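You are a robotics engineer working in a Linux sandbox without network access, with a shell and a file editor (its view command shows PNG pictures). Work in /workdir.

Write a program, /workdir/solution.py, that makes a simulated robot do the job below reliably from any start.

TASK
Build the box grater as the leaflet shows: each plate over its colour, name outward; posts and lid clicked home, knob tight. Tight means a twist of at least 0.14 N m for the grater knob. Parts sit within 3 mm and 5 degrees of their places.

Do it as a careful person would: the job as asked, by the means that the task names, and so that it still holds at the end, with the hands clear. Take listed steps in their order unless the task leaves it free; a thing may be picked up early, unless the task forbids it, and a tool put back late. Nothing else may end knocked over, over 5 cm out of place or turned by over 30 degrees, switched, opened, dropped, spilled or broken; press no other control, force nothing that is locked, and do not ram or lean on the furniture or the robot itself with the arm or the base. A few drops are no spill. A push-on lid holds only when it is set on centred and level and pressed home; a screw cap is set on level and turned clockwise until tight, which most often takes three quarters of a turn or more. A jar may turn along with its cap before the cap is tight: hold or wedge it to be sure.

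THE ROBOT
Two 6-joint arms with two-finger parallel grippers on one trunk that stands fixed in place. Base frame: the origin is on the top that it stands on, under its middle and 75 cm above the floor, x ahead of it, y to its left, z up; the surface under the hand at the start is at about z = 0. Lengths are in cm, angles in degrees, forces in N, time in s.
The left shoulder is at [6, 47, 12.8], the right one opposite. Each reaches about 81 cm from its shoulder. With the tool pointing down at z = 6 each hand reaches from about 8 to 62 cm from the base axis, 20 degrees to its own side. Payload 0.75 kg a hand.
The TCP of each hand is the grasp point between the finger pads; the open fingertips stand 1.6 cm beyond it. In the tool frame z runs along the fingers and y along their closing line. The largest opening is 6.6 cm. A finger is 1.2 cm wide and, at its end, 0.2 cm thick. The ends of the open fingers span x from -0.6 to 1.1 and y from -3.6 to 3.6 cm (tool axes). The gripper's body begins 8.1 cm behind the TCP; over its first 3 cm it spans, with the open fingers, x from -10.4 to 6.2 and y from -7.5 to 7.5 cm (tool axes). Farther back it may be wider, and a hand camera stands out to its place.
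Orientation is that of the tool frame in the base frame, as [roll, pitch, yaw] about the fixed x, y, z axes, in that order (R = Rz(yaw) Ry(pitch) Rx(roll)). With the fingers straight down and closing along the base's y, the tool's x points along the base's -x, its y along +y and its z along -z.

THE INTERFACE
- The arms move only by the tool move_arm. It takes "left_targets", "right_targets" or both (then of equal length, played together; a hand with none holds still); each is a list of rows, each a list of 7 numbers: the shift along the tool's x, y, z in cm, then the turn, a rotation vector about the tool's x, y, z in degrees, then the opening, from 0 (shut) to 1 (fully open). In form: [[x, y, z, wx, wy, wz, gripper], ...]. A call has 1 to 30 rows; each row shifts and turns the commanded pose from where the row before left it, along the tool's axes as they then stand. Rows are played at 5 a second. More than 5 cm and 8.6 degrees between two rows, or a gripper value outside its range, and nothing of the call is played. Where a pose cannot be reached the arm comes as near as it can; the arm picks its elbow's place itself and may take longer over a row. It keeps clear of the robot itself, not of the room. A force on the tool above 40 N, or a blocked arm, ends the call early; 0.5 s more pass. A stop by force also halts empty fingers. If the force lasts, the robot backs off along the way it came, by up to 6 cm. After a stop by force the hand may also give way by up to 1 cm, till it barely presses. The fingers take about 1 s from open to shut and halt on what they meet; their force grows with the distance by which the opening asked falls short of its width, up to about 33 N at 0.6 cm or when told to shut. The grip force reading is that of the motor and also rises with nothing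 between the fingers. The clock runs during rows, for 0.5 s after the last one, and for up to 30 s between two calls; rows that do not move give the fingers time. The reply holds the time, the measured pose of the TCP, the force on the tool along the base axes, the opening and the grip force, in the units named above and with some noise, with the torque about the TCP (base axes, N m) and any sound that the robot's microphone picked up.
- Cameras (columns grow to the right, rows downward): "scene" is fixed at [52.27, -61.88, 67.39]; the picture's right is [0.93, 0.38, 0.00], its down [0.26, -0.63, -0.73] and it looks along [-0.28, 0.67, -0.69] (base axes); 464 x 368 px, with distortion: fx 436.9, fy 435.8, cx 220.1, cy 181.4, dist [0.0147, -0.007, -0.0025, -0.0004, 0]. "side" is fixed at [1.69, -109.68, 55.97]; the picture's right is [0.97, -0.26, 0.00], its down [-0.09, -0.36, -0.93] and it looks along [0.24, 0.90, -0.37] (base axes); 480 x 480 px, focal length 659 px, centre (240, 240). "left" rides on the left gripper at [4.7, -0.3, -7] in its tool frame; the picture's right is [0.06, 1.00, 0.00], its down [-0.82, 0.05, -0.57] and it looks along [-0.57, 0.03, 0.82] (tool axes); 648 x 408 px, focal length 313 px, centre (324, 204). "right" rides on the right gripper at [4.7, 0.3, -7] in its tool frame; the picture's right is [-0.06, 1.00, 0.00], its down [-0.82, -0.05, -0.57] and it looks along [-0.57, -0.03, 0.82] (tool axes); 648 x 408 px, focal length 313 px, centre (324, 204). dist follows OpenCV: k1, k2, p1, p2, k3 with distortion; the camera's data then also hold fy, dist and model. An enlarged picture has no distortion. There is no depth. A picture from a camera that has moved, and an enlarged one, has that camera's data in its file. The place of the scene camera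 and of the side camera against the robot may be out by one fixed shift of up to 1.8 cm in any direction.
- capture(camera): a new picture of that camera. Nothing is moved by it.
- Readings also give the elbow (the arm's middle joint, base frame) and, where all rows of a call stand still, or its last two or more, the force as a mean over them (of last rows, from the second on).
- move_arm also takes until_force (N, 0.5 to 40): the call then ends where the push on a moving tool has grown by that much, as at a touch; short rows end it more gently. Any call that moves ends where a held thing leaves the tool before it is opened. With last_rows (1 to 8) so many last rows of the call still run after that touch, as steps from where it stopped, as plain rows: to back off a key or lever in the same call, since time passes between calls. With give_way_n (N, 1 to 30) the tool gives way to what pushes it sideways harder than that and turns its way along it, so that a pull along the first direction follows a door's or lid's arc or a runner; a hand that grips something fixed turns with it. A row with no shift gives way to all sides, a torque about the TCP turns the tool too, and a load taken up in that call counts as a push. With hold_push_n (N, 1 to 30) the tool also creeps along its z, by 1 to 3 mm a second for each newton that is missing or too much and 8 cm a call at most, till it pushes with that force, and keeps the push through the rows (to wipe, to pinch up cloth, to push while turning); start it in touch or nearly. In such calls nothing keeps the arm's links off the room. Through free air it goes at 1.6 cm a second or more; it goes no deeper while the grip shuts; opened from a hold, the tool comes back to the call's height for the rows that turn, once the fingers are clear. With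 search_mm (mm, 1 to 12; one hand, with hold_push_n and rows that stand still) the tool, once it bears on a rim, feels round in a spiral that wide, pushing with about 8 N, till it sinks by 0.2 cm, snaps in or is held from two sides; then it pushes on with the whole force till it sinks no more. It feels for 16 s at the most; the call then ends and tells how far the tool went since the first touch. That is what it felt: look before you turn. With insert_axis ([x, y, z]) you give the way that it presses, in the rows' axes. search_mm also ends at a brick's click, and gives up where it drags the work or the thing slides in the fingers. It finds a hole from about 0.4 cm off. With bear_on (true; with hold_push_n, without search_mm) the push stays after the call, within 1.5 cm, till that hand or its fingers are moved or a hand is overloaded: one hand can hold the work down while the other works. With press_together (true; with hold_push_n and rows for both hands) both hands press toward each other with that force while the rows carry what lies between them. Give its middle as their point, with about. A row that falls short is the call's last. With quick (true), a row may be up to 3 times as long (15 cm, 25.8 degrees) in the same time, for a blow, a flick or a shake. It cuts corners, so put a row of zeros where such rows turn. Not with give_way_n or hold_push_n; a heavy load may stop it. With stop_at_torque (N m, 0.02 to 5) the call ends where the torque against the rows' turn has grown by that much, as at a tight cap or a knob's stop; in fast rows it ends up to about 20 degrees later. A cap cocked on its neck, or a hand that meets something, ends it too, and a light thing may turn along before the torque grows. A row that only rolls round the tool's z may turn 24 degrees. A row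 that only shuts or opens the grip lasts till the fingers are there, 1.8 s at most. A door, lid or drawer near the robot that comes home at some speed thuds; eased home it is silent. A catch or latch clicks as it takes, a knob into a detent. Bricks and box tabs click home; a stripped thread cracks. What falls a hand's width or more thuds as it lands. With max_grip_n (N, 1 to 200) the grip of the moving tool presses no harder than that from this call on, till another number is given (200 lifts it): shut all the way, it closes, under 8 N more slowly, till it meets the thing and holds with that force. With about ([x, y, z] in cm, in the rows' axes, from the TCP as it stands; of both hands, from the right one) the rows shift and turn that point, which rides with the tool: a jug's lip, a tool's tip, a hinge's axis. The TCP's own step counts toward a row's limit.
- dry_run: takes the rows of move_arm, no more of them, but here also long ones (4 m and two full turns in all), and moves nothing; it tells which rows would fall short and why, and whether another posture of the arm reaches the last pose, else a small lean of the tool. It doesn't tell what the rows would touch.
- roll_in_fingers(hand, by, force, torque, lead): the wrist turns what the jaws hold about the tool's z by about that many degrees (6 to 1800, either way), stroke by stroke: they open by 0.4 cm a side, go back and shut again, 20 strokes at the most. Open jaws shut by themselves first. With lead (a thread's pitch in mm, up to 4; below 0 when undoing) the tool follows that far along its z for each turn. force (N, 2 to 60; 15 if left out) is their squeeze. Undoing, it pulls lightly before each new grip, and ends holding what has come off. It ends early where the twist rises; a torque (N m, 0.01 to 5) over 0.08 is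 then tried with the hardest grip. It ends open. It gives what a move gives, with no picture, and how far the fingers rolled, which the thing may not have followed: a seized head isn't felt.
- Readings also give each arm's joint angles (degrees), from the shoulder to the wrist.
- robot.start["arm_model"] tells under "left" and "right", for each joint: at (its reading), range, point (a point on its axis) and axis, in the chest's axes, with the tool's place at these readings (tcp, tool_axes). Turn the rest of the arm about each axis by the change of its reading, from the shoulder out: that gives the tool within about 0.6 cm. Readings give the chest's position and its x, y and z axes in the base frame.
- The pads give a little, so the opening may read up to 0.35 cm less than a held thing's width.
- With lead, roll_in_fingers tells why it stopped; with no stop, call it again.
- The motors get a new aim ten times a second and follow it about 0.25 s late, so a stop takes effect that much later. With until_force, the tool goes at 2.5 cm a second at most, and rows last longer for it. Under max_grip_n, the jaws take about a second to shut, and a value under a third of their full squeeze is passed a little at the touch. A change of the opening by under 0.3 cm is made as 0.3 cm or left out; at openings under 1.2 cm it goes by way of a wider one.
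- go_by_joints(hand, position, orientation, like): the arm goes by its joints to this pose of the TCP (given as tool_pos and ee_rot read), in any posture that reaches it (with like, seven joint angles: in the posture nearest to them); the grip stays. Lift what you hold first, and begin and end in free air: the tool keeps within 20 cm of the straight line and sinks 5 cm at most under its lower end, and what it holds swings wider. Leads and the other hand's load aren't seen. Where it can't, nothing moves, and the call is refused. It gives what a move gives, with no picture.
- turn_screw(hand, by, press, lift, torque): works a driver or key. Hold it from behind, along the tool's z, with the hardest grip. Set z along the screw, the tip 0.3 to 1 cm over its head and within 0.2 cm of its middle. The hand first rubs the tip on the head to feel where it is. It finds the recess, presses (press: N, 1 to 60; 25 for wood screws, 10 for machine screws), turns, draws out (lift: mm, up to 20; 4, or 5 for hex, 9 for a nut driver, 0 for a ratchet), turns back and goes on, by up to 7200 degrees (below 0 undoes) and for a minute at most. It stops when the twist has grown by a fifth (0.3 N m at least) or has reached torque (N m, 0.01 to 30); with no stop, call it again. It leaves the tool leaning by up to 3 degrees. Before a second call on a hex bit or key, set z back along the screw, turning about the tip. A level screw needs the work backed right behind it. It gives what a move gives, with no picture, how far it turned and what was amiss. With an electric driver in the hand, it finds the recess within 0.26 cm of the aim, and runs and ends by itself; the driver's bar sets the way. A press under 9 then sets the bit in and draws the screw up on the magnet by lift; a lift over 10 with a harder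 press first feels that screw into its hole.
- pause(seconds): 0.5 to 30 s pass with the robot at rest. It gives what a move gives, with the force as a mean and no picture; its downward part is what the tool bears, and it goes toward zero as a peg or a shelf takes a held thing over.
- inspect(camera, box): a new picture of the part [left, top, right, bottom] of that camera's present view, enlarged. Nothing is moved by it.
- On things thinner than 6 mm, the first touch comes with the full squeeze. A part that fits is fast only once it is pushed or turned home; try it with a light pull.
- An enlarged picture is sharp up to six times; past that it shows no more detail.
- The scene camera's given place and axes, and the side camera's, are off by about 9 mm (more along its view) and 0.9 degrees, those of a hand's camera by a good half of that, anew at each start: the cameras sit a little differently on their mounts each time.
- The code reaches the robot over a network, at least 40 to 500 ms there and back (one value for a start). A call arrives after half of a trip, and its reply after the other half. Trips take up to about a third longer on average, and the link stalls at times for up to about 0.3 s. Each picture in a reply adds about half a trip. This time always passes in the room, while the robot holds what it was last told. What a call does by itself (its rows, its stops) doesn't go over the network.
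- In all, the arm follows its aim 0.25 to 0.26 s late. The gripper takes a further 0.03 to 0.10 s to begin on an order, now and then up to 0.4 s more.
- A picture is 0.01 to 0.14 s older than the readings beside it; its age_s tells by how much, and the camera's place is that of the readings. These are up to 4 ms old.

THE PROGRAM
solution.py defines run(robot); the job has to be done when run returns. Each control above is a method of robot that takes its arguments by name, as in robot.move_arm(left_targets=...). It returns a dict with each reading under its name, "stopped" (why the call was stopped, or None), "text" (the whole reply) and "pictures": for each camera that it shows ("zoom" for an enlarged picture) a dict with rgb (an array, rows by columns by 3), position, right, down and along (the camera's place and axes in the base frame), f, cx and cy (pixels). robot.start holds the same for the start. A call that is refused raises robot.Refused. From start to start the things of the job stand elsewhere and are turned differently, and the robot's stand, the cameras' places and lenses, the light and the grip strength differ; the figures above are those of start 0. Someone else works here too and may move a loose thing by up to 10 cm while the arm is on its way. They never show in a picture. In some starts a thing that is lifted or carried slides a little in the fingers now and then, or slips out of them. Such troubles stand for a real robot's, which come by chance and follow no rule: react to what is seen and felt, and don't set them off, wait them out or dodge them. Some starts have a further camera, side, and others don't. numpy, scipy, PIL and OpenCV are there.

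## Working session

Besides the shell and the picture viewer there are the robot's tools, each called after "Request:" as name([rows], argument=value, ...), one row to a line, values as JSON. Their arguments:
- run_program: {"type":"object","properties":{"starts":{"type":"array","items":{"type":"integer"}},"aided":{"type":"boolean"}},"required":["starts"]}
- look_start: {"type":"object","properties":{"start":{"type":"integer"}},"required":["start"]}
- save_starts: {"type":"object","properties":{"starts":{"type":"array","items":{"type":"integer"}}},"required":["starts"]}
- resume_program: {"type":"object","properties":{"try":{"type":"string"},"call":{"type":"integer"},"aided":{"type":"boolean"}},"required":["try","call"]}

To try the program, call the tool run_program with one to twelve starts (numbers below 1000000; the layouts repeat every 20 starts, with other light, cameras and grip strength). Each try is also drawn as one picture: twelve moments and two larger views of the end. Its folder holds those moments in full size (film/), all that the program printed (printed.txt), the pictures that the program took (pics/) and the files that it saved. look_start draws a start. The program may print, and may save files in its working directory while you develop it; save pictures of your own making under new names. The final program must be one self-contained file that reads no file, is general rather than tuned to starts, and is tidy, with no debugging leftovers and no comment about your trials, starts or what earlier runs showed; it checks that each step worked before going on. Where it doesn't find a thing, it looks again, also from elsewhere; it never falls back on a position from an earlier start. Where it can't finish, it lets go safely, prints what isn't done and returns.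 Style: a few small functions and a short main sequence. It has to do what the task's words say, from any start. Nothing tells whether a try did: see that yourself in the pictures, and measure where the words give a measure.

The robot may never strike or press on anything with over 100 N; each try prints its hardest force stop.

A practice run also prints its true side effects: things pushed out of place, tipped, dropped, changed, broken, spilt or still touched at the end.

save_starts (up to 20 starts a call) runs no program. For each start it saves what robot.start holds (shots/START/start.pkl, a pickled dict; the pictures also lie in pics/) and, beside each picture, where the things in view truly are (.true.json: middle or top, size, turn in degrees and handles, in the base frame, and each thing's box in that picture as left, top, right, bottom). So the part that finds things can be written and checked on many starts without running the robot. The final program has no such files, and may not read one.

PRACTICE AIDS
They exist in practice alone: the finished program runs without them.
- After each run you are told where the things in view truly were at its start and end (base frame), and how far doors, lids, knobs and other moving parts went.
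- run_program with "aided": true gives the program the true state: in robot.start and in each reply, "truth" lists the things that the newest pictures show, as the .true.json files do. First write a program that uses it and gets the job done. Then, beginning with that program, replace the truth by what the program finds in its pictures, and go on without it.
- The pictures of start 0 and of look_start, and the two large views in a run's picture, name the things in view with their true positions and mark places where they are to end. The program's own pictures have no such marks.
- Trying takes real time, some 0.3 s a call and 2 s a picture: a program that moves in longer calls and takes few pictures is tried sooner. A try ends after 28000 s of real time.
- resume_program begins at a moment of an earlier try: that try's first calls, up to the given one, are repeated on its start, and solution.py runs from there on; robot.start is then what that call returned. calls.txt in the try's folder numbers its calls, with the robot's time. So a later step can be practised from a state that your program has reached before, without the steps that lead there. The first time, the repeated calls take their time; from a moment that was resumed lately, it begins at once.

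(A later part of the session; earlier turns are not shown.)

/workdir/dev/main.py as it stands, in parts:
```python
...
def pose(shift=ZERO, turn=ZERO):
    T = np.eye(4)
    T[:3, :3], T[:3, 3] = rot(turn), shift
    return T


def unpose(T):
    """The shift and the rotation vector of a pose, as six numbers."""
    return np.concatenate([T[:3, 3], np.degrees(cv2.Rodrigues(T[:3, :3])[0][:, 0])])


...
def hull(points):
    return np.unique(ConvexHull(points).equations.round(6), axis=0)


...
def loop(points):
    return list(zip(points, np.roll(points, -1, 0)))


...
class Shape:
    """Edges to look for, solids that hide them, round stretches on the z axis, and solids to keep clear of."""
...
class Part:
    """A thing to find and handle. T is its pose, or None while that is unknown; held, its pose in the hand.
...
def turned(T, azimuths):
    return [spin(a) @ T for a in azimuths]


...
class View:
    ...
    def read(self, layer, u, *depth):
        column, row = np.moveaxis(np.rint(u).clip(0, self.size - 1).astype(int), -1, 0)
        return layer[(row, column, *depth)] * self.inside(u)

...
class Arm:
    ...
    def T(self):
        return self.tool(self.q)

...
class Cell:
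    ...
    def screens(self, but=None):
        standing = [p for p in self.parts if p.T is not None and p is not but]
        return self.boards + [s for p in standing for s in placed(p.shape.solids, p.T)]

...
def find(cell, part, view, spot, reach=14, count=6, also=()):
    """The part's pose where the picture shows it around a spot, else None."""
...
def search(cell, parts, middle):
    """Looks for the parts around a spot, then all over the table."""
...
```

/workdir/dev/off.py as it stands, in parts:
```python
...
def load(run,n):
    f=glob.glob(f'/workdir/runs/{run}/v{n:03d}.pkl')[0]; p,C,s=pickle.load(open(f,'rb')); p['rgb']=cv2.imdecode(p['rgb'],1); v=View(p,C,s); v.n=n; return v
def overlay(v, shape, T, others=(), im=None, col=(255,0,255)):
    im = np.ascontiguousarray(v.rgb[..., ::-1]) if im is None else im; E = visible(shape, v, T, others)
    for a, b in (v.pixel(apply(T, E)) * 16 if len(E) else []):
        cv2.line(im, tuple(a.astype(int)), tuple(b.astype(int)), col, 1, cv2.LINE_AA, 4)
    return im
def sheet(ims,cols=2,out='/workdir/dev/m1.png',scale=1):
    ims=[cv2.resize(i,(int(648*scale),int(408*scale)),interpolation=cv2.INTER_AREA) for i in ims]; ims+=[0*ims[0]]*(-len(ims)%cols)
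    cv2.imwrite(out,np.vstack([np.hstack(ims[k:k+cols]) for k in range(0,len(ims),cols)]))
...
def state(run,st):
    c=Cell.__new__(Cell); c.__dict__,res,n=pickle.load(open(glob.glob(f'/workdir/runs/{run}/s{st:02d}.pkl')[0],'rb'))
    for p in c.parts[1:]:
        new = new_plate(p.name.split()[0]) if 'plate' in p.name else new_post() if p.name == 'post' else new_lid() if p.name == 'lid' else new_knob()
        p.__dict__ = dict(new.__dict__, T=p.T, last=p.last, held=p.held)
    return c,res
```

```bash
cd /workdir; dev/lg 057_start9 305 322 200; echo; grep -n "TROUBLE\|DROP" runs/057_start25/log.txt runs/057_start4/log.txt runs/057_start8/log.txt | cut -c1-170 | head -50
```

```text
[307 664s] gap 2.46 grip 31.6
[309 668s] DROP lid [14.81 13.61 11.28 -5.48 -6.88 69.34]
[310 669s] ! ['heard: thud']
[311 670s] TROUBLE install lid Trouble('dropped on purpose')
[317 682s] find lid 76 [14.9 13.55 0.7 ] [ 13.6 14.24 1.87 33.35 166.83 -0.42] 1.3
[317 682s] fit confirm lid [76] [ 0.01 0.01 0.06 -0.14 0.47 0.13] 1.0 26 at [13.61 14.25 1.81]
[317 682s] poke left [21.86 18.93 0. ] z [-0.06 -0.34 -0.94]
[317 682s] TROUBLE install lid Trouble('no room for the hand')
[319 687s] poke left [21.86 18.93 0. ] z [-0.06 -0.34 -0.94]
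[319 687s] TROUBLE install lid Trouble('no room for the hand')
[321 690s] poke left [21.86 18.93 0. ] z [-0.06 -0.34 -0.94]
[321 690s] TROUBLE install lid Trouble('no room for the hand')

runs/057_start25/log.txt:140:[159 356s] DROP blue plate [ 43.68 -24.55   4.54  -3.36  -1.34 179.44]
runs/057_start25/log.txt:141:[161 358s] TROUBLE install blue plate Trouble('dropped on purpose')
runs/057_start25/log.txt:148:[180 397s] TROUBLE install blue plate Trouble('the fingers missed the blue plate')
runs/057_start25/log.txt:161:[197 447s] TROUBLE install blue plate Trouble('the blue plate has been pushed into the open')
runs/057_start25/log.txt:168:[206 473s] TROUBLE install blue plate Trouble('the blue plate is not where it was')
runs/057_start25/log.txt:178:[217 504s] TROUBLE install blue plate Trouble('no room for the hand')
runs/057_start25/log.txt:180:[219 510s] TROUBLE install blue plate Trouble('no room for the hand')
runs/057_start25/log.txt:182:[221 512s] TROUBLE install blue plate Trouble('no room for the hand')
runs/057_start25/log.txt:184:[223 515s] TROUBLE install blue plate Trouble('no room for the hand')
runs/057_start25/log.txt:186:[225 518s] TROUBLE install blue plate Trouble('no room for the hand')
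runs/057_start25/log.txt:188:[227 521s] TROUBLE install blue plate Trouble('no room for the hand')
runs/057_start4/log.txt:127:[140 327s] DROP post [34.67 -0.01  6.87  0.66  0.03 14.25]
runs/057_start4/log.txt:128:[142 329s] TROUBLE install post Trouble('dropped on purpose')
runs/057_start4/log.txt:146:[160 378s] TROUBLE install post Trouble('no room for the hand')
runs/057_start4/log.txt:150:[164 389s] TROUBLE install post Trouble('no room for the hand')
runs/057_start4/log.txt:159:[180 422s] TROUBLE install post Trouble('the base is not where it was')
runs/057_start4/log.txt:171:[204 512s] TROUBLE in recover Trouble('the base is not to be found')
runs/057_start4/log.txt:182:[225 596s] TROUBLE in recover Trouble('the base is not to be found')
runs/057_start4/log.txt:193:[247 684s] TROUBLE in recover Trouble('the base is not to be found')
runs/057_start4/log.txt:204:[268 769s] TROUBLE in recover Trouble('the base is not to be found')
runs/057_start4/log.txt:216:[292 862s] TROUBLE in recover Trouble('the base is not to be found')
runs/057_start4/log.txt:227:[313 949s] TROUBLE in recover Trouble('the base is not to be found')
runs/057_start8/log.txt:74:[84 210s] DROP post [41.32 10.98  6.49  1.44  0.45 -3.39]
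runs/057_start8/log.txt:75:[86 213s] TROUBLE install post Trouble('dropped on purpose')
runs/057_start8/log.txt:94:[96 240s] TROUBLE install post Trouble('the post is not over its place')
runs/057_start8/log.txt:113:[104 258s] TROUBLE install post Trouble('the post is not over its place')
runs/057_start8/log.txt:120:[112 275s] TROUBLE install post Trouble('the post is not over its place')
runs/057_start8/log.txt:151:[160 382s] DROP post [35.59 -8.1   5.8   0.06 -0.04 -1.81]
runs/057_start8/log.txt:152:[162 385s] TROUBLE install post Trouble('dropped on purpose')
runs/057_start8/log.txt:169:[183 445s] TROUBLE install post Trouble('the base is not where it was')
runs/057_start8/log.txt:180:[205 533s] TROUBLE in recover Trouble('the base is not to be found')
runs/057_start8/log.txt:191:[226 621s] TROUBLE in recover Trouble('the base is not to be found')
runs/057_start8/log.txt:202:[248 712s] TROUBLE in recover Trouble('the base is not to be found')
runs/057_start8/log.txt:213:[269 800s] TROUBLE in recover Trouble('the base is not to be found')
runs/057_start8/log.txt:224:[291 888s] TROUBLE in recover Trouble('the base is not to be found')
runs/057_start8/log.txt:235:[312 976s] TROUBLE in recover Trouble('the base is not to be found')
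runs/057_start8/log.txt:246:[334 1063s] TROUBLE in recover Trouble('the base is not to be found')
runs/057_start8/log.txt:257:[356 1150s] TROUBLE in recover Trouble('the base is not to be found')
```

```bash
cd /workdir; dev/lg 057_start4 136 182 200; echo; dev/lg 057_start8 156 186 200
```

```text
[138 322s] gap 1.73 grip 33.0
[140 327s] DROP post [34.67 -0.01 6.87 0.66 0.03 14.25]
[142 329s] TROUBLE install post Trouble('dropped on purpose')
[148 340s] find post 42 [34.72 -0.26 9.4 ] [ 44.8 -1.76 4.17 -131.11 14.83 111.88] 1.6
[150 345s] find post 43 [34.72 -0.26 0. ] [37.21 -9.03 1.03 0.26 0.47 13.06] 5.7
[152 354s] find post 44 [37.28 -9.06 9.03] [ 36.26 -10.35 1.11 -2.24 5.71 39.14] 1.5
[152 354s] fit confirm post [44] [ 0.06 0.02 0.11 0.12 0.31 -0.09] 0.81 68 at [ 36.3 -10.29 1.21]
[152 354s] take post right z [-0.34 0.26 -0.9 ] x [ 0.54 -0.73 -0.42]
[154 362s] fit confirm post [45] [ 1.17 0.12 0.28 -0.51 -6.52 -0.49] 0.82 56 at [37.15 -9.44 1.36]
[157 367s] gap 2.26 grip 33.2
[159 378s] ! ['heard: thud']
[160 378s] fit measure post [46] [ 0.07 -0.06 0.02 -1.8 -0.41 -0.01] 0.79 29 at [35.22 -1.85 23.39]
[160 378s] fit measure post [46] [ 0.08 -0.12 0.21 -4.64 -0.68 -0.03] 0.77 30 at [35.15 -1.92 23.56]
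[160 378s] fit measure post [46] [ 0.21 -1.61 0.02 -15.93 -1.65 -0.04] 1.0 24 at [36.33 -1.73 24.47]
[160 378s] fit measure post [46] [ 0.25 -3.02 0.02 -19.38 -1.97 -0.03] 1.0 24 at [35.95 -1.47 23.57]
[160 378s] fit measure post [46] [ 0.17 0.26 -0. -4.27 -1.27 -0.03] 1.0 24 at [36.48 -1.86 24.82]
[160 378s] fit measure post [46] [-0.22 2.72 -0.22 2.72 0.69 0.05] 0.5 30 at [28.9 -3.1 20.25]
[160 378s] fit measure post [46] [ 0.15 2.06 0. 7.48 -1.14 -0.02] 1.0 20 at [36.94 -1.83 25.09]
[160 378s] held [ 0.27 0.03 0.42 1.87 4.39 -0.56]
[160 378s] take post left z [ 0.52 -0.66 -0.55] x [ 0.5 0.75 -0.43]
[160 378s] TROUBLE install post Trouble('no room for the hand')
[164 389s] fit measure post [47] [ 0.03 0.44 0.01 -1.71 -0.03 0.07] 1.0 24 at [28.41 -3.71 20.33]
[164 389s] held [-0.62 -0.02 0.35 0.01 1.71 -0.02]
[164 389s] take post left z [ 0.2 -0.77 -0.6 ] x [-0.35 0.52 -0.78]
[164 389s] TROUBLE install post Trouble('no room for the hand')
[167 394s] fit measure post [48] [-0.02 -0.32 -0.04 -3.17 0.03 0.1 ] 1.0 24 at [30.56 -5.81 20.4 ]
[167 394s] held [-0.14 0.01 0.11 -0.04 3.17 0.03]
[167 394s] take post left z [-0.44 -0.79 -0.43] x [ 0.24 0.35 -0.9 ]
[169 400s] fit confirm post [49] [-0.04 -0.26 0.77 -2.14 -0.65 0.57] 1.0 54 at [30.4 -5.95 21.18]
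[172 404s] gap 1.73 grip 32.8
[177 415s] fit measure post [50] [ 0.01 -0.48 -0.21 -0. -0.8 0. ] 1.0 26 at [34.86 -0.46 5.47]
[177 415s] held [-0.06 -0.08 0.53 -0.4 0. 0.69]
[180 422s] fit watch grater [51] [-0.28 0.14 -0.03 0.48 -0.76 -1.31] 0.5 157 at [31.21 -5.69 -0.03]
[180 422s] TROUBLE install post Trouble('the base is not where it was')

[158 378s] gap 1.71 grip 32.8
[160 382s] DROP post [35.59 -8.1 5.8 0.06 -0.04 -1.81]
[162 385s] TROUBLE install post Trouble('dropped on purpose')
[168 398s] find post 49 [35.48 -8.23 9.4 ] [ 44.55 -9.88 1.53 -113.74 17.06 109.9 ] 1.6
[170 403s] find post 50 [35.48 -8.23 0. ] [ 25.97 -16.88 1.26 0.54 1.07 -0.91] 5.9
[172 413s] find post 51 [ 26.12 -16.96 9.26] [ 26.11 -17.11 1.25 -0.1 0.12 -2.81] 1.6
[172 413s] fit confirm post [51] [ 0.02 0.02 0.1 -0.14 0.17 -0.04] 1.0 18 at [ 26.13 -17.09 1.35]
[172 413s] take post right z [ 0.02 0.42 -0.91] x [-0.05 -0.91 -0.42]
[174 420s] fit confirm post [52] [ 0.05 -0.1 -0.07 -0.5 -0.16 0.89] 1.0 40 at [ 26.17 -17.19 1.28]
[177 425s] gap 1.74 grip 32.7
[180 437s] fit measure post [53] [ 0.08 -0.54 0.04 -2.67 0.49 0.05] 0.9 30 at [36.32 -8.61 5.52]
[180 437s] fit measure post [53] [ 0.03 -0.77 -0. -5.06 1.02 0.14] 0.96 24 at [36.54 -8.67 5.47]
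[180 437s] fit measure post [53] [ 0.01 -1.48 0.94 -15.91 1.42 -0.02] 1.0 29 at [37.26 -8.7 6.41]
[180 437s] fit measure post [53] [ 0.03 -2.96 1.06 -20.86 1.12 0.04] 0.97 29 at [36.7 -8.67 6.04]
[180 437s] fit measure post [53] [ 0. 0.22 0.01 -3.56 1.28 0.1 ] 1.0 24 at [37.76 -8.73 5.71]
[180 437s] fit measure post [53] [-0.42 4.12 0.24 7.03 0.61 -0.4 ] 0.58 31 at [28.05 -8.8 8.91]
[180 437s] fit measure post [53] [-0.02 2.18 0.02 9.19 1.38 0.07] 1.0 24 at [38.15 -8.76 5.54]
[180 437s] held [-0.17 -0.19 -0.49 -1.07 5.86 0.33]
[183 445s] fit watch grater [54] [-0.14 0.31 -0.07 0.19 -0.09 0.36] 0.41 218 at [ 30.72 -12.27 -0.07]
[183 445s] TROUBLE install post Trouble('the base is not where it was')
```

```bash
cd /workdir; for s in 0 1 3; do grep "DROP knob" runs/057_start$s/log.txt; grep "find knob" runs/057_start$s/log.txt | tail -1; done; ls runs/057_start0 | head -20; ls shots | head -30; python3 - <<'E'
import json,glob
for s in range(20):
    f=glob.glob(f'/workdir/shots/{s}/pics/*scene*.true.json')
    if not f: continue
    d=json.load(open(f[0]))
    if s==0: print([ (t.get('name'),list(t.keys())) for t in (d if isinstance(d,list) else d['things'])][:3])
    for t in (d if isinstance(d,list) else d['things']):
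        if 'leaflet' in t['name'] or 'stand' in t['name']: print(s,{k:v for k,v in t.items() if k not in('box',)})
E
```

```text
[305 674s] DROP knob [42.01 14.85 13.    9.85 -9.97 23.98]
[348 771s]   find knob 94 [51.27 39.34  2.36] [ 52.81  38.8    1.5  -83.61  14.39 139.12] 0.9
[353 822s] DROP knob [ 47.12  14.98  12.01  -4.25   1.   -15.57]
[380 876s]   find knob 92 [49.93  9.16  2.52] [ 49.85   9.21   4.44 177.8    0.     4.22] 0.9
[318 719s] DROP knob [46.08 17.23 16.72  7.36  0.88 -5.11]
[356 800s]   find knob 86 [56.32 18.28  2.26] [ 56.45  16.63   1.4  -52.83  43.68  76.99] 0.9
calls.txt
film
film.png
log.txt
o002_confirm_base.jpg
o003_calibrate_base.jpg
o004_calibrate_base.jpg
o005_calibrate_base.jpg
o006_calibrate_base.jpg
o007_calibrate_base.jpg
o008_calibrate_base.jpg
o009_calibrate_base.jpg
o010_calibrate_base.jpg
o011_calibrate_base.jpg
o012_calibrate_base.jpg
o013_calibrate_base.jpg
o015_confirm_rack.jpg
o016_confirm_lid.jpg
o018_confirm_knob.jpg
o020_confirm_plate.jpg
0
1
10
11
12
13
14
15
16
17
18
19
2
3
4
5
6
7
8
9
[('grater base', ['name', 'centre', 'size', 'yaw', 'tilt', 'foot_top_z', 'box']), ('coarse grating plate', ['name', 'centre', 'size', 'yaw', 'tilt', 'foot_top_z', 'box']), ('medium grating plate', ['name', 'centre', 'size', 'yaw', 'tilt', 'foot_top_z', 'box'])]
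0 {'name': 'grater leaflet', 'centre': [61.0, -13.1, 13.3], 'size': [42.0, 19.3, 26.5], 'yaw': -91.0, 'tilt': 0, 'foot_top_z': [0.0, 26.5]}
1 {'name': 'grater leaflet', 'centre': [61.6, -14.1, 13.3], 'size': [42.0, 19.3, 26.5], 'yaw': -89.0, 'tilt': 0, 'foot_top_z': [0.0, 26.5]}
2 {'name': 'grater leaflet', 'centre': [56.5, -4.1, 13.3], 'size': [42.0, 19.3, 26.5], 'yaw': -89.0, 'tilt': 0, 'foot_top_z': [0.0, 26.5]}
3 {'name': 'grater leaflet', 'centre': [61.6, -9.2, 13.3], 'size': [42.0, 19.3, 26.5], 'yaw': -89.0, 'tilt': 0, 'foot_top_z': [0.0, 26.5]}
4 {'name': 'grater leaflet', 'centre': [61.7, -10.6, 13.3], 'size': [42.0, 19.3, 26.5], 'yaw': -92.0, 'tilt': 0, 'foot_top_z': [0.0, 26.5]}
5 {'name': 'grater leaflet', 'centre': [61.5, -1.4, 13.3], 'size': [42.0, 19.3, 26.5], 'yaw': -90.0, 'tilt': 0, 'foot_top_z': [0.0, 26.5]}
6 {'name': 'grater leaflet', 'centre': [63.1, -3.8, 13.3], 'size': [42.0, 19.3, 26.5], 'yaw': -90.0, 'tilt': 0, 'foot_top_z': [0.0, 26.5]}
7 {'name': 'grater leaflet', 'centre': [62.2, -16.9, 13.3], 'size': [42.0, 19.3, 26.5], 'yaw': -87.0, 'tilt': 0, 'foot_top_z': [0.0, 26.5]}
8 {'name': 'grater leaflet', 'centre': [62.0, -12.9, 13.3], 'size': [42.0, 19.3, 26.5], 'yaw': -89.0, 'tilt': 0, 'foot_top_z': [0.0, 26.5]}
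9 {'name': 'grater leaflet', 'centre': [56.6, -22.3, 13.3], 'size': [42.0, 19.3, 26.5], 'yaw': -93.0, 'tilt': 0, 'foot_top_z': [0.0, 26.5]}
10 {'name': 'grater leaflet', 'centre': [56.2, -10.6, 13.3], 'size': [42.0, 19.3, 26.5], 'yaw': -92.0, 'tilt': 0, 'foot_top_z': [0.0, 26.5]}
11 {'name': 'grater leaflet', 'centre': [61.8, -14.1, 13.3], 'size': [42.0, 19.3, 26.5], 'yaw': -93.0, 'tilt': 0, 'foot_top_z': [0.0, 26.5]}
12 {'name': 'grater leaflet', 'centre': [60.3, -1.5, 13.3], 'size': [42.0, 19.3, 26.5], 'yaw': -92.0, 'tilt': 0, 'foot_top_z': [0.0, 26.5]}
13 {'name': 'grater leaflet', 'centre': [55.8, 3.0, 13.3], 'size': [42.0, 19.3, 26.5], 'yaw': -90.0, 'tilt': 0, 'foot_top_z': [0.0, 26.5]}
14 {'name': 'grater leaflet', 'centre': [57.0, -11.5, 13.3], 'size': [42.0, 19.3, 26.5], 'yaw': -91.0, 'tilt': 0, 'foot_top_z': [0.0, 26.5]}
15 {'name': 'grater leaflet', 'centre': [62.0, -4.6, 13.3], 'size': [42.0, 19.3, 26.5], 'yaw': -87.0, 'tilt': 0, 'foot_top_z': [0.0, 26.5]}
16 {'name': 'grater leaflet', 'centre': [55.1, -18.0, 13.3], 'size': [42.0, 19.3, 26.5], 'yaw': -90.0, 'tilt': 0, 'foot_top_z': [0.0, 26.5]}
17 {'name': 'grater leaflet', 'centre': [56.9, -1.8, 13.3], 'size': [42.0, 19.3, 26.5], 'yaw': -90.0, 'tilt': 0, 'foot_top_z': [0.0, 26.5]}
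18 {'name': 'grater leaflet', 'centre': [61.5, -20.5, 13.3], 'size': [42.0, 19.3, 26.5], 'yaw': -91.0, 'tilt': 0, 'foot_top_z': [0.0, 26.5]}
19 {'name': 'grater leaflet', 'centre': [61.7, 5.0, 13.3], 'size': [42.0, 19.3, 26.5], 'yaw': -92.0, 'tilt': 0, 'foot_top_z': [0.0, 26.5]}
```

```bash
cd /workdir; python3 dev/off.py 2 057_start0:94 057_start1:92 057_start3:86 057_start9:76; python3 - <<'E'
import cv2,numpy as np
ims=[cv2.imread(f'/workdir/shots/{s}/pics/000_scene.png') for s in (0,9,19,13)]
cv2.imwrite('/workdir/dev/m2.png',np.vstack([np.hstack(ims[:2]),np.hstack(ims[2:])]))
E
```

```text
(no output)
```

View /workdir/dev/m1.png

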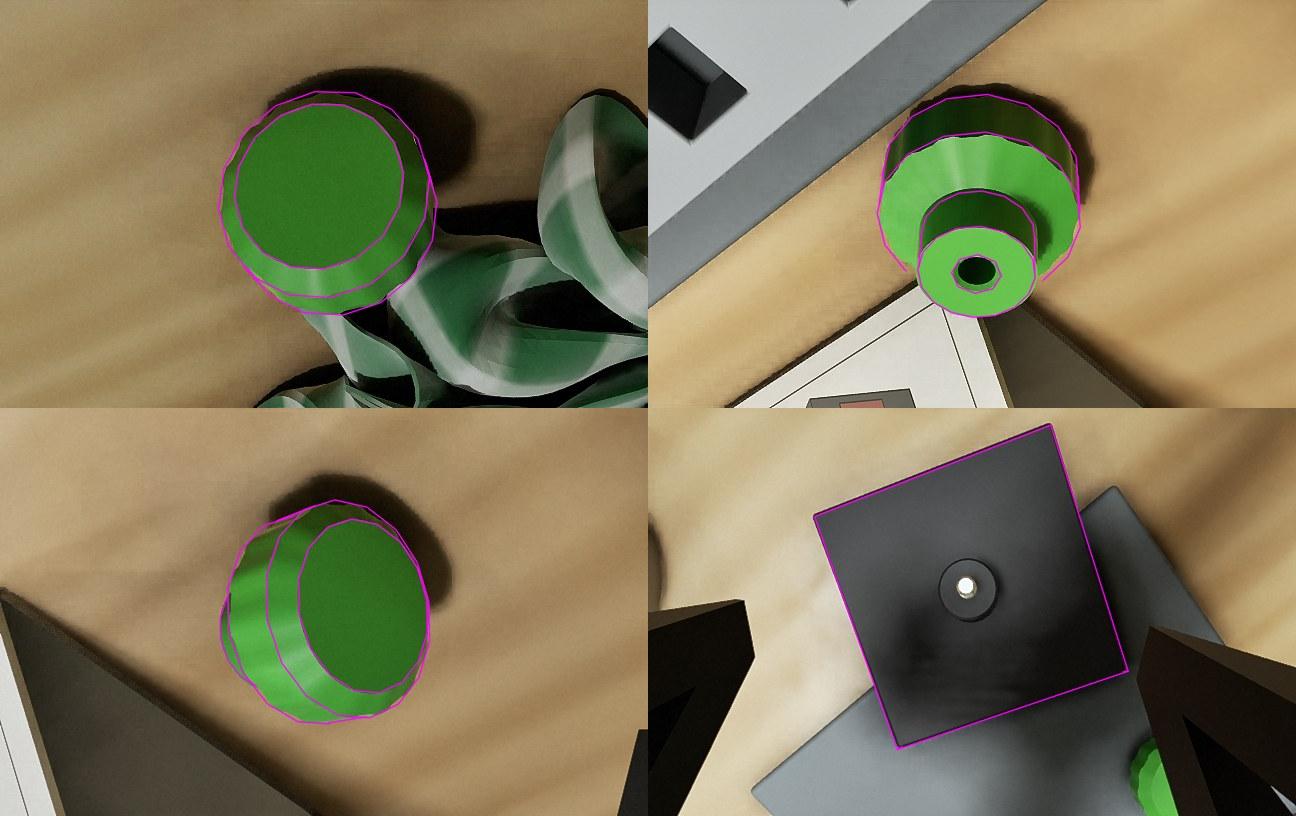

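View /workdir/dev/m2.png

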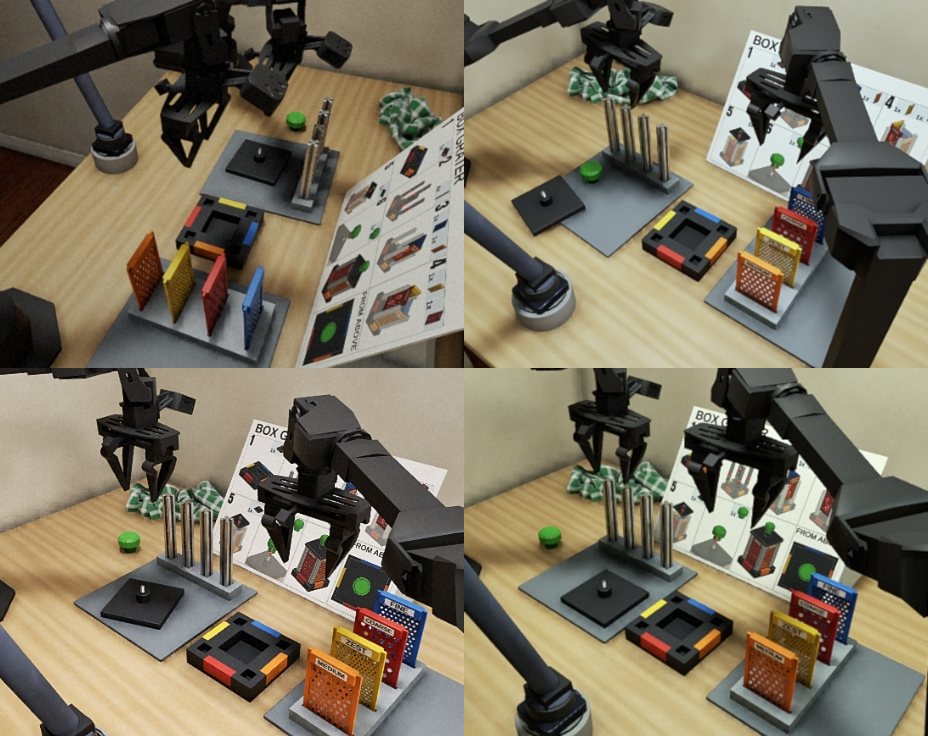

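```bash
cd /workdir; ls runs/056_start64 | grep -v "^[ovs][0-9]"; f=$(ls runs/056_start64/*.py 2>/dev/null | head -1); [ -n "$f" ] && grep -n -A17 "^def held_fit" $f | head -24; ls runs | tail -30 | tr '\n' ' '; cat dev/ed.py; cat dev/build.py; df -h /workdir | tail -1
```

```text
calls.txt
film
film.png
log.txt
pics
printed.txt
solution.py
954:def held_fit(cell, arm, views, spread):
955-    """Fits the held part to the views; it may have slid or pivoted between the fingers."""
956-    def trial(pivot, slid):
957-        T, cov = arm.T @ pose(turn=[0, pivot, 0]) @ part.held, doubt(np.hypot(spread, slid), inv(part.held))
958-        seen = fit(part.shape, views, T, cov, cell.screens())
959-        return seen.count * (seen.share - .75) - 2 * np.any(slid) - abs(pivot) / 30, seen
960-
961-    part = arm.part
962-    trials = [trial(0, 0)]
963-    if trials[0][1].share < .97:
964-        trials += [trial(pivot, [1, 0, 1, 1, 6, 1]) for pivot in (0, -15, 15, -30, 30)]
965-    seen = max(trials, key=first)[1]
966-    if seen.share < .55:
967-        raise Trouble(f'the {part.name} is not seen well')
968-    part.held = inv(arm.T) @ seen.T
969-
970-
971-def measure(cell, arm):
--
1478:def held_fit(cell, arm, views, spread):
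1479-    before = arm.part.held
1480-    try: _hf(cell, arm, views, spread)
1481-    finally:
1482-        say('  held', unpose(arm.part.held @ inv(before)))
055_start55 055_start56 055_start58 055_start59 055_start61 055_start63 056_start64 056_start65 056_start66 056_start67 056_start68 056_start69 056_start70 056_start71 056_start72 056_start73 056_start74 056_start75 057_start0 057_start1 057_start13 057_start17 057_start19 057_start2 057_start25 057_start3 057_start4 057_start6 057_start8 057_start9 def sub(f,*pairs):
    import glob
    p=glob.glob(f'/workdir/src/{f}_*.py')[0] if len(f)==1 else f; s=open(p).read()
    for a,b in zip(pairs[::2],pairs[1::2]):
        assert s.count(a)==1,(s.count(a),a); s=s.replace(a,b)
    open(p,'w').write(s)
def func(f,name,text):
    "replaces a top-level function or a method"
    import glob,re
    p=glob.glob(f'/workdir/src/{f}_*.py')[0]; L=open(p).read().split('\n')
    i=[k for k,l in enumerate(L) if re.match(r'\s*(def|class) '+name+r'\b',l)]; assert len(i)==1,(name,i); i=i[0]; ind=len(L[i])-len(L[i].lstrip()); j=i+1
    while j<len(L) and (not L[j].strip() or len(L[j])-len(L[j].lstrip())>ind): j+=1
    while not L[j-1].strip(): j-=1
    if text: L[i:j]=text.strip('\n').split('\n')
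    else: L[i:j+(2 if ind==0 else 1)]=[]
    open(p,'w').write('\n'.join(L))
"build.py [hooks] [extra files] [run:step] [tries=N]"
import glob,sys,os,re
text=''.join(open(f).read() for f in sorted(glob.glob('/workdir/src/*.py')))
open('/workdir/dev/main.py','w').write(text)
for f in sys.argv[1:]:
    if ':' in f:
        run,step=f.split(':'); run=os.path.basename(glob.glob(f'/workdir/runs/{run}')[0]); text+=f'_RESUME = ({run!r}, {step})\n'
        print(run,[l for l in open(f'/workdir/runs/{run}/log.txt') if f'STEP {step} ' in l])
    elif '=' in f: text,n=re.subn(r'^TRIES = \d+','TRIES = '+f.split('=')[1],text,flags=re.M); assert n==1
    else: text+=open('/workdir/dev/'+f+'.py').read()
open('/workdir/solution.py','w').write(text); compile(text,'solution.py','exec'); print(text.count('\n'),'lines')
/dev/vda        252G  7.3G   74G   9% /
```

```bash
cd /workdir; dev/lg 057_start9 76 145 170 | grep -v "fit watch"; dev/lg 057_start2 182 194 170
```

```text
[77 181s] fit confirm post [29] [-0.03 0.02 0.05 -0.15 0.07 0.49] 1.0 39 at [35.49 11.89 0.85]
[80 186s] gap 1.71 grip 32.4
[83 194s] fit measure post [30] [ 0.01 -0.09 -0. 0.34 -0.21 0.01] 1.0 20 at [ 30.14 -15.74 5.78]
[83 194s] held [-0.11 -0.02 0.09 -0.17 0.34 0.13]
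[88 206s] fit align post [31, 32] [ 0.16 0.27 0.01 -0.46 -0.2 -0.31] 0.96 164 at [ 30.16 -15.66 3.73]
[88 206s] fit align post [31, 32] [ 0.16 0.27 0.01 -0.46 -0.2 -0.36] 0.95 164 at [ 30.16 -15.66 3.73]
[88 206s] fit align post [31, 32] [ 0.15 0.27 0.02 -0.47 -0.19 -0.33] 0.96 164 at [ 30.16 -15.66 3.74]
[88 206s] fit align post [31, 32] [ 0.16 2.48 0.35 14.53 -0.16 -0.45] 0.95 164 at [ 30.16 -15.66 3.74]
[88 206s] fit align post [31, 32] [ 0.15 -1.95 0.26 -15.47 -0.22 -0.19] 0.96 164 at [ 30.16 -15.66 3.74]
[88 206s] fit align post [31, 32] [ 0.09 3.58 0.9 25.56 -2.31 -0.1 ] 0.69 170 at [ 30.1 -16.66 3.9 ]
[88 206s] fit align post [31, 32] [ 0.25 -3.12 -1.47 -20.66 -0.39 1.27] 0.51 146 at [ 30.24 -13.6 2. ]
[88 206s] held [ 0.25 0.13 -0.24 0.07 -0.46 0.37]
[91 217s] guide -3.0 [-0.01 -0.28 1.02]
[91 217s] TROUBLE install post Trouble('the post does not go in')
[93 218s] fit measure post [33] [-0.18 -0.11 -0.01 1.44 0.24 0.1 ] 1.0 20 at [ 29.77 -16.32 4.91]
[93 218s] held [-0.23 -0.14 0.22 0.11 1.44 -0.24]
[98 230s] fit align post [34, 35] [0.12 0.41 0.05 1. 0.09 0.52] 0.98 166 at [ 29.99 -15.65 3.89]
[98 230s] held [ 0.16 0.14 -0.21 -0.29 1. -0.45]
[101 240s] guide -3.0 [-0.17 0.21 -0.18]
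[102 241s] guide -10.0 [-0.1 -0.06 0.24]
[103 243s] ! ['heard: snap']
[103 243s] guide -16.0 [-0.12 0.03 0.1 ]
[107 248s] fit confirm post [36] [-0.19 -0.67 0.11 -1.37 0.04 -1.33] 1.0 38 at [ 29.59 -16.6 1.52]
[107 248s] STEP 6 install post
[107 248s] take post left z [-0.03 -0.64 -0.77] x [ 0.04 0.77 -0.64]
[109 252s] fit confirm post [37] [-0.1 -0.05 0.07 -0.41 0.09 0.42] 1.0 38 at [35.18 6.83 0.87]
[112 258s] gap 1.71 grip 31.9
[115 265s] fit measure post [38] [-0.02 -0.21 -0. -0.13 -0.22 0.03] 1.0 20 at [20.8 -7.11 5.8 ]
[115 265s] held [-0.15 -0.05 0.12 -0.19 -0.13 0.12]
[120 275s] fit align post [39, 40] [-0.06 0.4 -0.12 0.22 0.27 -0.36] 0.96 167 at [20.68 -6.84 4.14]
[120 275s] fit align post [39, 40] [-0.06 0.4 -0.12 0.26 0.29 -0.53] 0.98 167 at [20.68 -6.83 4.14]
[120 275s] fit align post [39, 40] [-0.06 0.4 -0.12 0.24 0.28 -0.53] 0.96 167 at [20.68 -6.83 4.14]
[120 275s] fit align post [39, 40] [-0.06 2.61 0.21 15.13 0.35 -0.5 ] 0.98 167 at [20.69 -6.85 4.14]
[120 275s] fit align post [39, 40] [ -0.06 -1.84 0.13 -14.76 0.16 -0.66] 0.97 167 at [20.69 -6.84 4.14]
[120 275s] fit align post [39, 40] [-0.9 1.69 -0.04 16.13 4.02 -0.22] 0.69 167 at [ 19.87 -10.01 4.66]
[120 275s] fit align post [39, 40] [ -0.2 -4.06 1.44 -28.63 0.6 -1.75] 0.67 176 at [20.54 -7.19 4.51]
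[120 275s] held [ 0.36 -0.02 -0.13 0.5 0.13 0.19]
[124 288s] guide -3.0 [-0.06 -0.34 0.75]
[124 288s] TROUBLE install post Trouble('the post does not go in')
[126 289s] fit measure post [41] [ 0.03 -0.28 0. 0.55 -0.19 0.01] 1.0 20 at [20.69 -7.36 4.52]
[126 289s] held [-0.28 -0.01 0.23 -0.16 0.55 0.11]
[131 299s] fit align post [42, 43] [0.06 0.57 0.16 2.05 0.06 0.17] 0.97 168 at [20.68 -6.14 4.16]
[131 299s] held [ 0.09 0.07 -0.3 -0.08 2.05 -0.16]
[134 310s] guide -3.0 [ 0.03 -0.45 1.02]
[134 310s] TROUBLE install post Trouble('the post does not go in')
[136 311s] fit measure post [44] [-0.09 -0.11 -0. 1.52 -0. 0.06] 1.0 20 at [20.71 -7.57 4.85]
[136 311s] held [-0.24 -0.09 0.23 -0.06 1.52 -0.04]
[141 322s] fit align post [45, 46] [ 0.06 0.79 0.17 3.54 -0.04 0.45] 0.98 167 at [20.97 -5.97 4.08]
[141 322s] held [ 0.08 0.05 -0.31 -0.37 3.53 -0.29]
[145 334s] guide -3.0 [ 0.01 -0.02 -0.21]
[188 426s] push [ 0.04 -0.02 0.05 0.05 -0.09 0.06] 0.0 z 16.65
[189 428s] push [ 0.08 0. 0.08 0.14 -0.19 0.14] -0.0 z 14.98
[190 430s] push [ 0.06 -0.03 0.06 0.03 -0.2 0.05] -0.0 z 10.46
[191 432s] push [ 0.1 -0.04 0.15 -0.08 -0.22 0.15] -0.0 z 4.55
[192 434s] push [ 0.17 0.1 1.04 0.52 -0.51 0.1 ] -2.0 z 3.84
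[192 434s] TROUBLE install blue plate Trouble('the plate sticks')
[194 440s] fit measure plate [51] [-0.02 0. -0.69 -0.92 0.21 -0.09] 1.0 28 at [31.92 -8.14 18.16]
[194 440s] held [-0.07 -0.05 0.71 -0.19 0.92 0.15]
```

```bash
cd /workdir; for b in 052 053 054 055 056; do echo $b $(ls -d runs/${b}_* | wc -l) $(cat runs/${b}_*/log.txt | grep -o "TROUBLE.*" | sed 's/TROUBLE install [a-z ]* Trouble//' | sort | uniq -c | tr '\n' ';'); done; grep "find " runs/056_start64/log.txt | head -30 | cut -c1-100; python3 dev/off.py 3 056_start64:1r 14r 19r 056_start69:1r 14r 19r 056_start73:1r 14r 19r
```

```text
052 1 4 ('no hand can take the post');
053 1 4 ('no hand can take the post');
054 10 15 ('dropped on purpose'); 2 ('no hand can take the orange plate'); 5 ('no hand can take the post'); 3 ('no hand can take the red plate'); 2 ('no hand can take the yellow plate'); 38 ('no room for the hand'); 4 ('out of reach'); 3 ('stopped in row 11 (right hand): the force on the tool passed its limit at 40 N (the readings are from after the stop); the commanded pose is now the me; 2 ('stopped in row 12 (right hand): the force on the tool passed its limit at 40 N (the readings are from after the stop); the commanded pose is now the me; 2 ('stopped in row 13 (right hand): the force on the tool passed its limit at 40 N (the readings are from after the stop); the commanded pose is now the me; 1 ('the knob is not to be found'); 2 ('the post does not go in'); 3 ('the post is not over its place'); 4 ('the red plate cannot be passed on'); 1 ('the yellow plate is not to be found'); 4 ('the yellow plate is not where it was');
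055 12 1 ('stopped in row 10 (left hand): the held thing left the tool; the commanded pose is now the measured one'); 1 ('stopped in row 6 (left hand): the held thing left the tool; the commanded pose is now the measured one'); 1 ('the knob does not go in'); 1 ('the lid is not where it was'); 2 ('the plate sticks'); 1 ('the post does not go in'); 1 ('the post has been pushed into the open'); 1 ('the post is not over its place');
056 12 2 ('the knob does not go in'); 1 ('the knob is not where it was'); 1 ('the orange plate is not over its place'); 1 ('the yellow plate is not over its place');
[5 7s]   find base 1 [32.53  1.19  0.  ] [32.75 -5.47  0.11 -0.55  0.5   4.37] 3.9
[8 18s]   find base 2 [32.77 -5.45  1.61] [32.87 -4.03  1.95  2.51 -4.14  2.74] 1.8
[10 24s]   find base 3 [32.86 -4.05  0.  ] [32.77 -4.2   0.75  2.01 -3.98  1.47] 1.1
[12 27s]   find base 4 [32.86 -4.05  0.  ] [32.39 -3.92  0.73  2.12 -3.96  1.46] 1.0
[14 33s]   find base 5 [32.86 -4.05  0.  ] [33.04 -4.14  1.7   2.51 -4.22  2.65] 1.0
[16 38s]   find base 6 [32.86 -4.05  0.  ] [34.1  -5.34 -0.18  0.02 -4.28  1.19] 1.0
[18 42s]   find base 7 [32.86 -4.05  0.  ] [33.92 -4.37 -0.13  1.13 -4.22  1.09] 1.0
[20 47s]   find base 8 [32.86 -4.05  0.  ] [33.65 -4.4   0.65  1.64 -4.31  1.58] 1.0
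[23 55s]   find base 9 [32.86 -4.05  0.  ] [32.32 -5.73  0.28 -0.4   0.42  4.88] 1.1
[25 60s]   find base 10 [32.86 -4.05  0.  ] [32.24 -6.24  0.43 -0.7   0.93  4.77] 1.0
[27 64s]   find base 11 [32.86 -4.05  0.  ] [32.07 -6.59  0.66 -0.46  1.47  4.67] 1.0
[29 67s]   find base 12 [32.86 -4.05  0.  ] [31.83 -6.69  0.56 -0.48  1.24  4.6 ] 1.1
[31 71s]   find base 13 [32.86 -4.05  0.  ] [32.11 -6.41  0.41 -0.59  0.91  4.7 ] 1.0
[33 77s]   find post rack 14 [33.56 15.96  0.  ] [42.68 14.45 -0.05 -0.01 -0.02  0.04] 3.1
[35 83s]   find post rack 15 [42.68 14.45  8.95] [42.83 14.45  0.07  0.02 -0.19  0.08] 2.4
[35 83s]   find lid 14 [33.56 15.96  0.  ] [29.32 10.26  0.42 -0.75  0.77 90.05] 1.4
[37 90s]   find lid 16 [29.32 10.27  1.12] [29.26 10.28  0.68  0.21  0.08  0.23] 0.9
[39 95s]   find knob 17 [33.56 27.96  0.  ] [ 40.29  34.58   4.2  179.84   0.     1.32] 0.9
[41 99s]   find knob 18 [40.32 34.58  2.3 ] [ 40.06  34.98   4.75 177.92  -0.     3.73] 0.8
[44 105s]   find blue plate 19 [ 33.56 -24.04   0.  ] [ 44.56 -26.57   0.32  -6.93  -1.02 178.  ] 1.
[46 109s]   find blue plate 20 [ 44.05 -26.63   6.78] [ 43.95 -26.62   0.54  -5.62  -0.64 177.45] 0.
[46 109s]   find yellow plate 19 [ 33.56 -24.04   0.  ] [ 32.03 -25.92   0.62  -5.83  -1.16 176.77] 
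[48 115s]   find yellow plate 21 [ 31.6  -25.99   7.08] [ 31.83 -26.08   0.63  -5.28  -0.06 177.08] 
[48 115s]   find red plate 19 [ 33.56 -24.04   0.  ] [ 38.19 -26.28   0.56  -6.46  -1.18 178.03] 1.1
[50 120s]   find red plate 22 [ 37.72 -26.35   7.02] [ 37.6  -26.62   0.72  -4.06   0.88 176.7 ] 0.7
[50 120s]   find orange plate 19 [ 33.56 -24.04   0.  ] [ 25.76 -25.8    0.72  -4.39   0.13 177.06] 
[52 125s]   find orange plate 23 [ 25.43 -25.78   7.19] [ 25.91 -25.58   0.66  -5.48  -0.6  177.49] 
[64 154s]   find base 25 [31.73 -6.17  1.5 ] [31.8  -6.21  0.01 -0.13  0.06 14.99] 1.5
```

View /workdir/dev/m1.png

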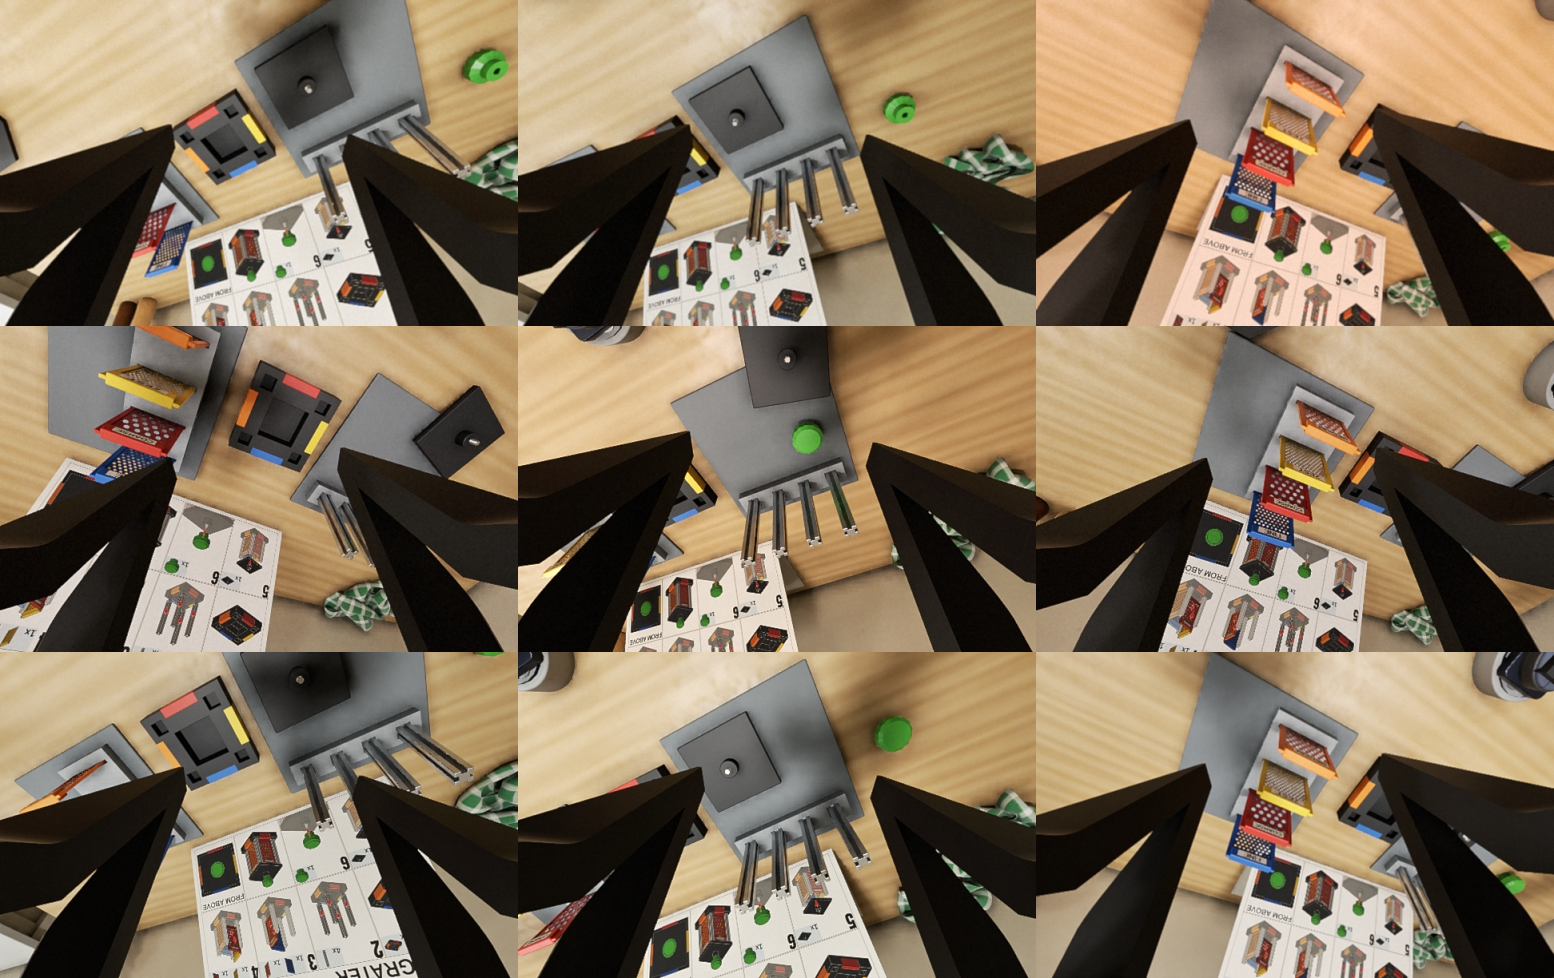

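```bash
cd /workdir/dev; cat > t21.py <<'E'
from off import *
import re,json,os
import main
FACE=[(0,-21,0),(0,21,0),(19.3,21,26.5),(19.3,-21,26.5)]
WEDGE=hull(FACE+[(19.3,-21,0),(19.3,21,0)])
LEAFLET=Shape(loop(FACE),[WEDGE],[WEDGE])
def new_leaflet():
    rim=np.linspace([.5,-20.3,.7],[.5,20.3,.7],9)
    rim=np.vstack([rim]+[np.linspace([.5,y,.7],[10,y,13.7],6) for y in (-20.3,20.3)])
    return Part('leaflet',LEAFLET,[(rim,'grey')],rim,turned(pose(),range(-6,7,2)))
ims=[]
for f in sorted(glob.glob('/workdir/runs/05[567]_*/log.txt')):
    run=f.split('/')[-2]; s=int(run.split('start')[1])
    m=re.search(r'find blue plate (\d+) \[(.*?)\]',open(f).read())
    v=load(run,int(m.group(1))); cell,res=state(run,3)
    L=new_leaflet(); spot=np.array(m.group(2).split(),float)
    t=time.time(); T=find(cell,L,v,cell.grater.T[:3,3]+[20,0,0],22)
    d=json.load(open(glob.glob(f'/workdir/shots/{s%20}/pics/*scene*.true.json')[0])); tr=[t for t in d if 'leaflet' in t['name']][0]
    print(run, None if T is None else unpose(T)-[tr['centre'][0]-9.65,tr['centre'][1],0,0,0,tr['yaw']+90], round(time.time()-t,1))
    if T is not None: ims.append(overlay(v,LEAFLET,T,cell.screens()))
sheet(ims[:9],3,scale=.8)
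E
python3 t21.py
```

```text
Traceback (most recent call last):
  File "/workdir/dev/t21.py", line 18, in <module>
    d=json.load(open(glob.glob(f'/workdir/shots/{s%20}/pics/*scene*.true.json')[0])); tr=[t for t in d if 'leaflet' in t['name']][0]
                                                                                                                       ~^^^^^^^^
TypeError: string indices must be integers, not 'str'
```

```bash
cd /workdir/dev; sed -i "s/tr=\[t for t in d if/tr=[t for t in d['things'] if/" t21.py; python3 t21.py
```

```text
055_start31 [ 1.03  0.96  0.49  0.1  -5.55  1.53] 1.0
055_start34 [ 0.53  0.4   0.24  0.66 -5.81  0.43] 1.0
055_start45 [ 1.4   0.22 -0.65  1.85 -5.06  1.78] 1.0
055_start47 [ 1.89 20.96 -0.15 -1.19 -3.65 -5.04] 1.0
055_start50 [ 0.29 -0.2   0.29  0.26 -5.46 -0.28] 1.0
055_start52 [ 1.02  0.62 -0.74  1.92 -6.1   1.14] 0.9
055_start55 [ 0.35 -0.83  0.    1.01 -5.53  0.41] 1.0
055_start56 [ 0.26 -0.77 -0.    1.02 -5.62  0.41] 1.0
055_start58 [ 1.06  1.98 -1.08 -1.05 -4.46 -1.08] 1.0
055_start59 [ 0.83  0.38  0.2   0.48 -4.93  0.56] 0.9
055_start61 [ 2.35 -0.28 -0.8   4.47 -4.74  7.31] 1.0
055_start63 [ 0.77  0.63 -0.13  0.14 -5.31  0.11] 1.0
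056_start64 [-0.55 -0.26  0.45  0.09 -5.76  0.51] 1.0
056_start65 [ 0.5  -0.27  0.14  0.68 -5.44  0.91] 1.0
056_start66 [ 1.16  0.46  0.1   0.74 -5.63  1.46] 1.0
056_start67 [ 1.8  21.17 -0.66 -1.62 -1.22 -3.48] 1.0
056_start68 [ 0.63  0.5  -0.56 -0.06 -4.63 -0.37] 0.9
056_start69 [ 0.65  3.35 -0.72 -3.12 -4.05 -1.42] 0.9
056_start70 [ 0.81  0.19 -0.46  1.51 -5.67  1.3 ] 0.9
056_start71 [ 1.07  1.04  0.46  0.15 -5.45  1.64] 0.9
056_start72 [ 0.78  0.33 -0.18  0.95 -5.71  0.1 ] 0.9
056_start73 [ 1.54  0.24 -0.55  1.79 -5.68  1.67] 0.9
056_start74 [ 0.43  0.18  0.39  0.56 -5.84  0.31] 0.9
056_start75 [ 0.06 -0.92  0.29  0.23 -5.43 -0.53] 0.9
057_start0 [ 1.87  0.89 -1.03  4.21 -4.43  8.17] 1.0
057_start1 [-0.26 -0.51  0.61 -0.17 -5.5  -0.32] 1.0
057_start13 [ 0.96 -0.63 -0.06 -4.03 -0.79 -3.54] 0.9
057_start17 [ 2.    0.54 -0.55  2.67 -5.83  2.56] 0.9
057_start19 [ 1.56  0.92 -0.73  1.95 -5.38  1.71] 0.9
057_start2 [ 1.26  0.43 -0.5   2.52 -5.51  3.25] 0.9
057_start25 [ 1.53  0.22 -0.93  2.37 -5.19  2.33] 0.9
057_start3 [ 0.   -0.1   0.6   0.16 -5.68  0.18] 0.9
057_start4 [ 0.14 -0.2  -0.16  1.46 -5.95  1.66] 0.9
057_start6 [ 1.71  1.11 -0.77  2.47 -5.99  3.6 ] 1.0
057_start8 [ 0.5  -0.54 -0.39  1.93 -5.58  2.46] 0.9
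057_start9 [ 0.61 23.31  0.11  2.95 -3.84  3.31] 0.9
```

```bash
cd /workdir; python3 - <<'E'
import json,glob
for s in range(20):
    seen={}
    for f in glob.glob(f'/workdir/shots/{s}/pics/*.true.json'):
        for t in json.load(open(f))['things']: seen[t['name']]=t
    print(s,[(n,t.get('centre'),t.get('size')) for n,t in seen.items() if not any(w in n for w in('grater','plate','post'))])
print(list(seen))
E
python3 - <<'E'
import cv2,numpy as np
ims=[cv2.resize(cv2.imread(f'/workdir/shots/{s}/pics/000_scene.png'),(348,276),interpolation=cv2.INTER_AREA) for s in range(20)]
cv2.imwrite('/workdir/dev/m2.png',np.vstack([np.hstack(ims[k:k+5]) for k in range(0,20,5)]))
E
```

```text
0 []
1 [('checked towel', [64.1, 35.4, 1.9], None)]
2 [('checked towel', [59.1, 40.4, 1.9], None)]
3 []
4 []
5 []
6 []
7 []
8 [('checked towel', [64.1, 35.4, 1.9], None)]
9 []
10 [('checked towel', [59.1, 35.4, 1.9], None)]
11 []
12 []
13 []
14 []
15 []
16 [('checked towel', [59.1, 35.4, 1.9], None)]
17 [('checked towel', [59.1, 45.4, 1.9], None)]
18 [('checked towel', [64.1, 35.4, 1.9], None)]
19 []
['grater base', 'coarse grating plate', 'medium grating plate', 'fine grating plate', 'zest grating plate', 'grooved post', 'grater lid', 'grater knob', 'grater plate board', 'grater frame board', 'grater leaflet']
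```

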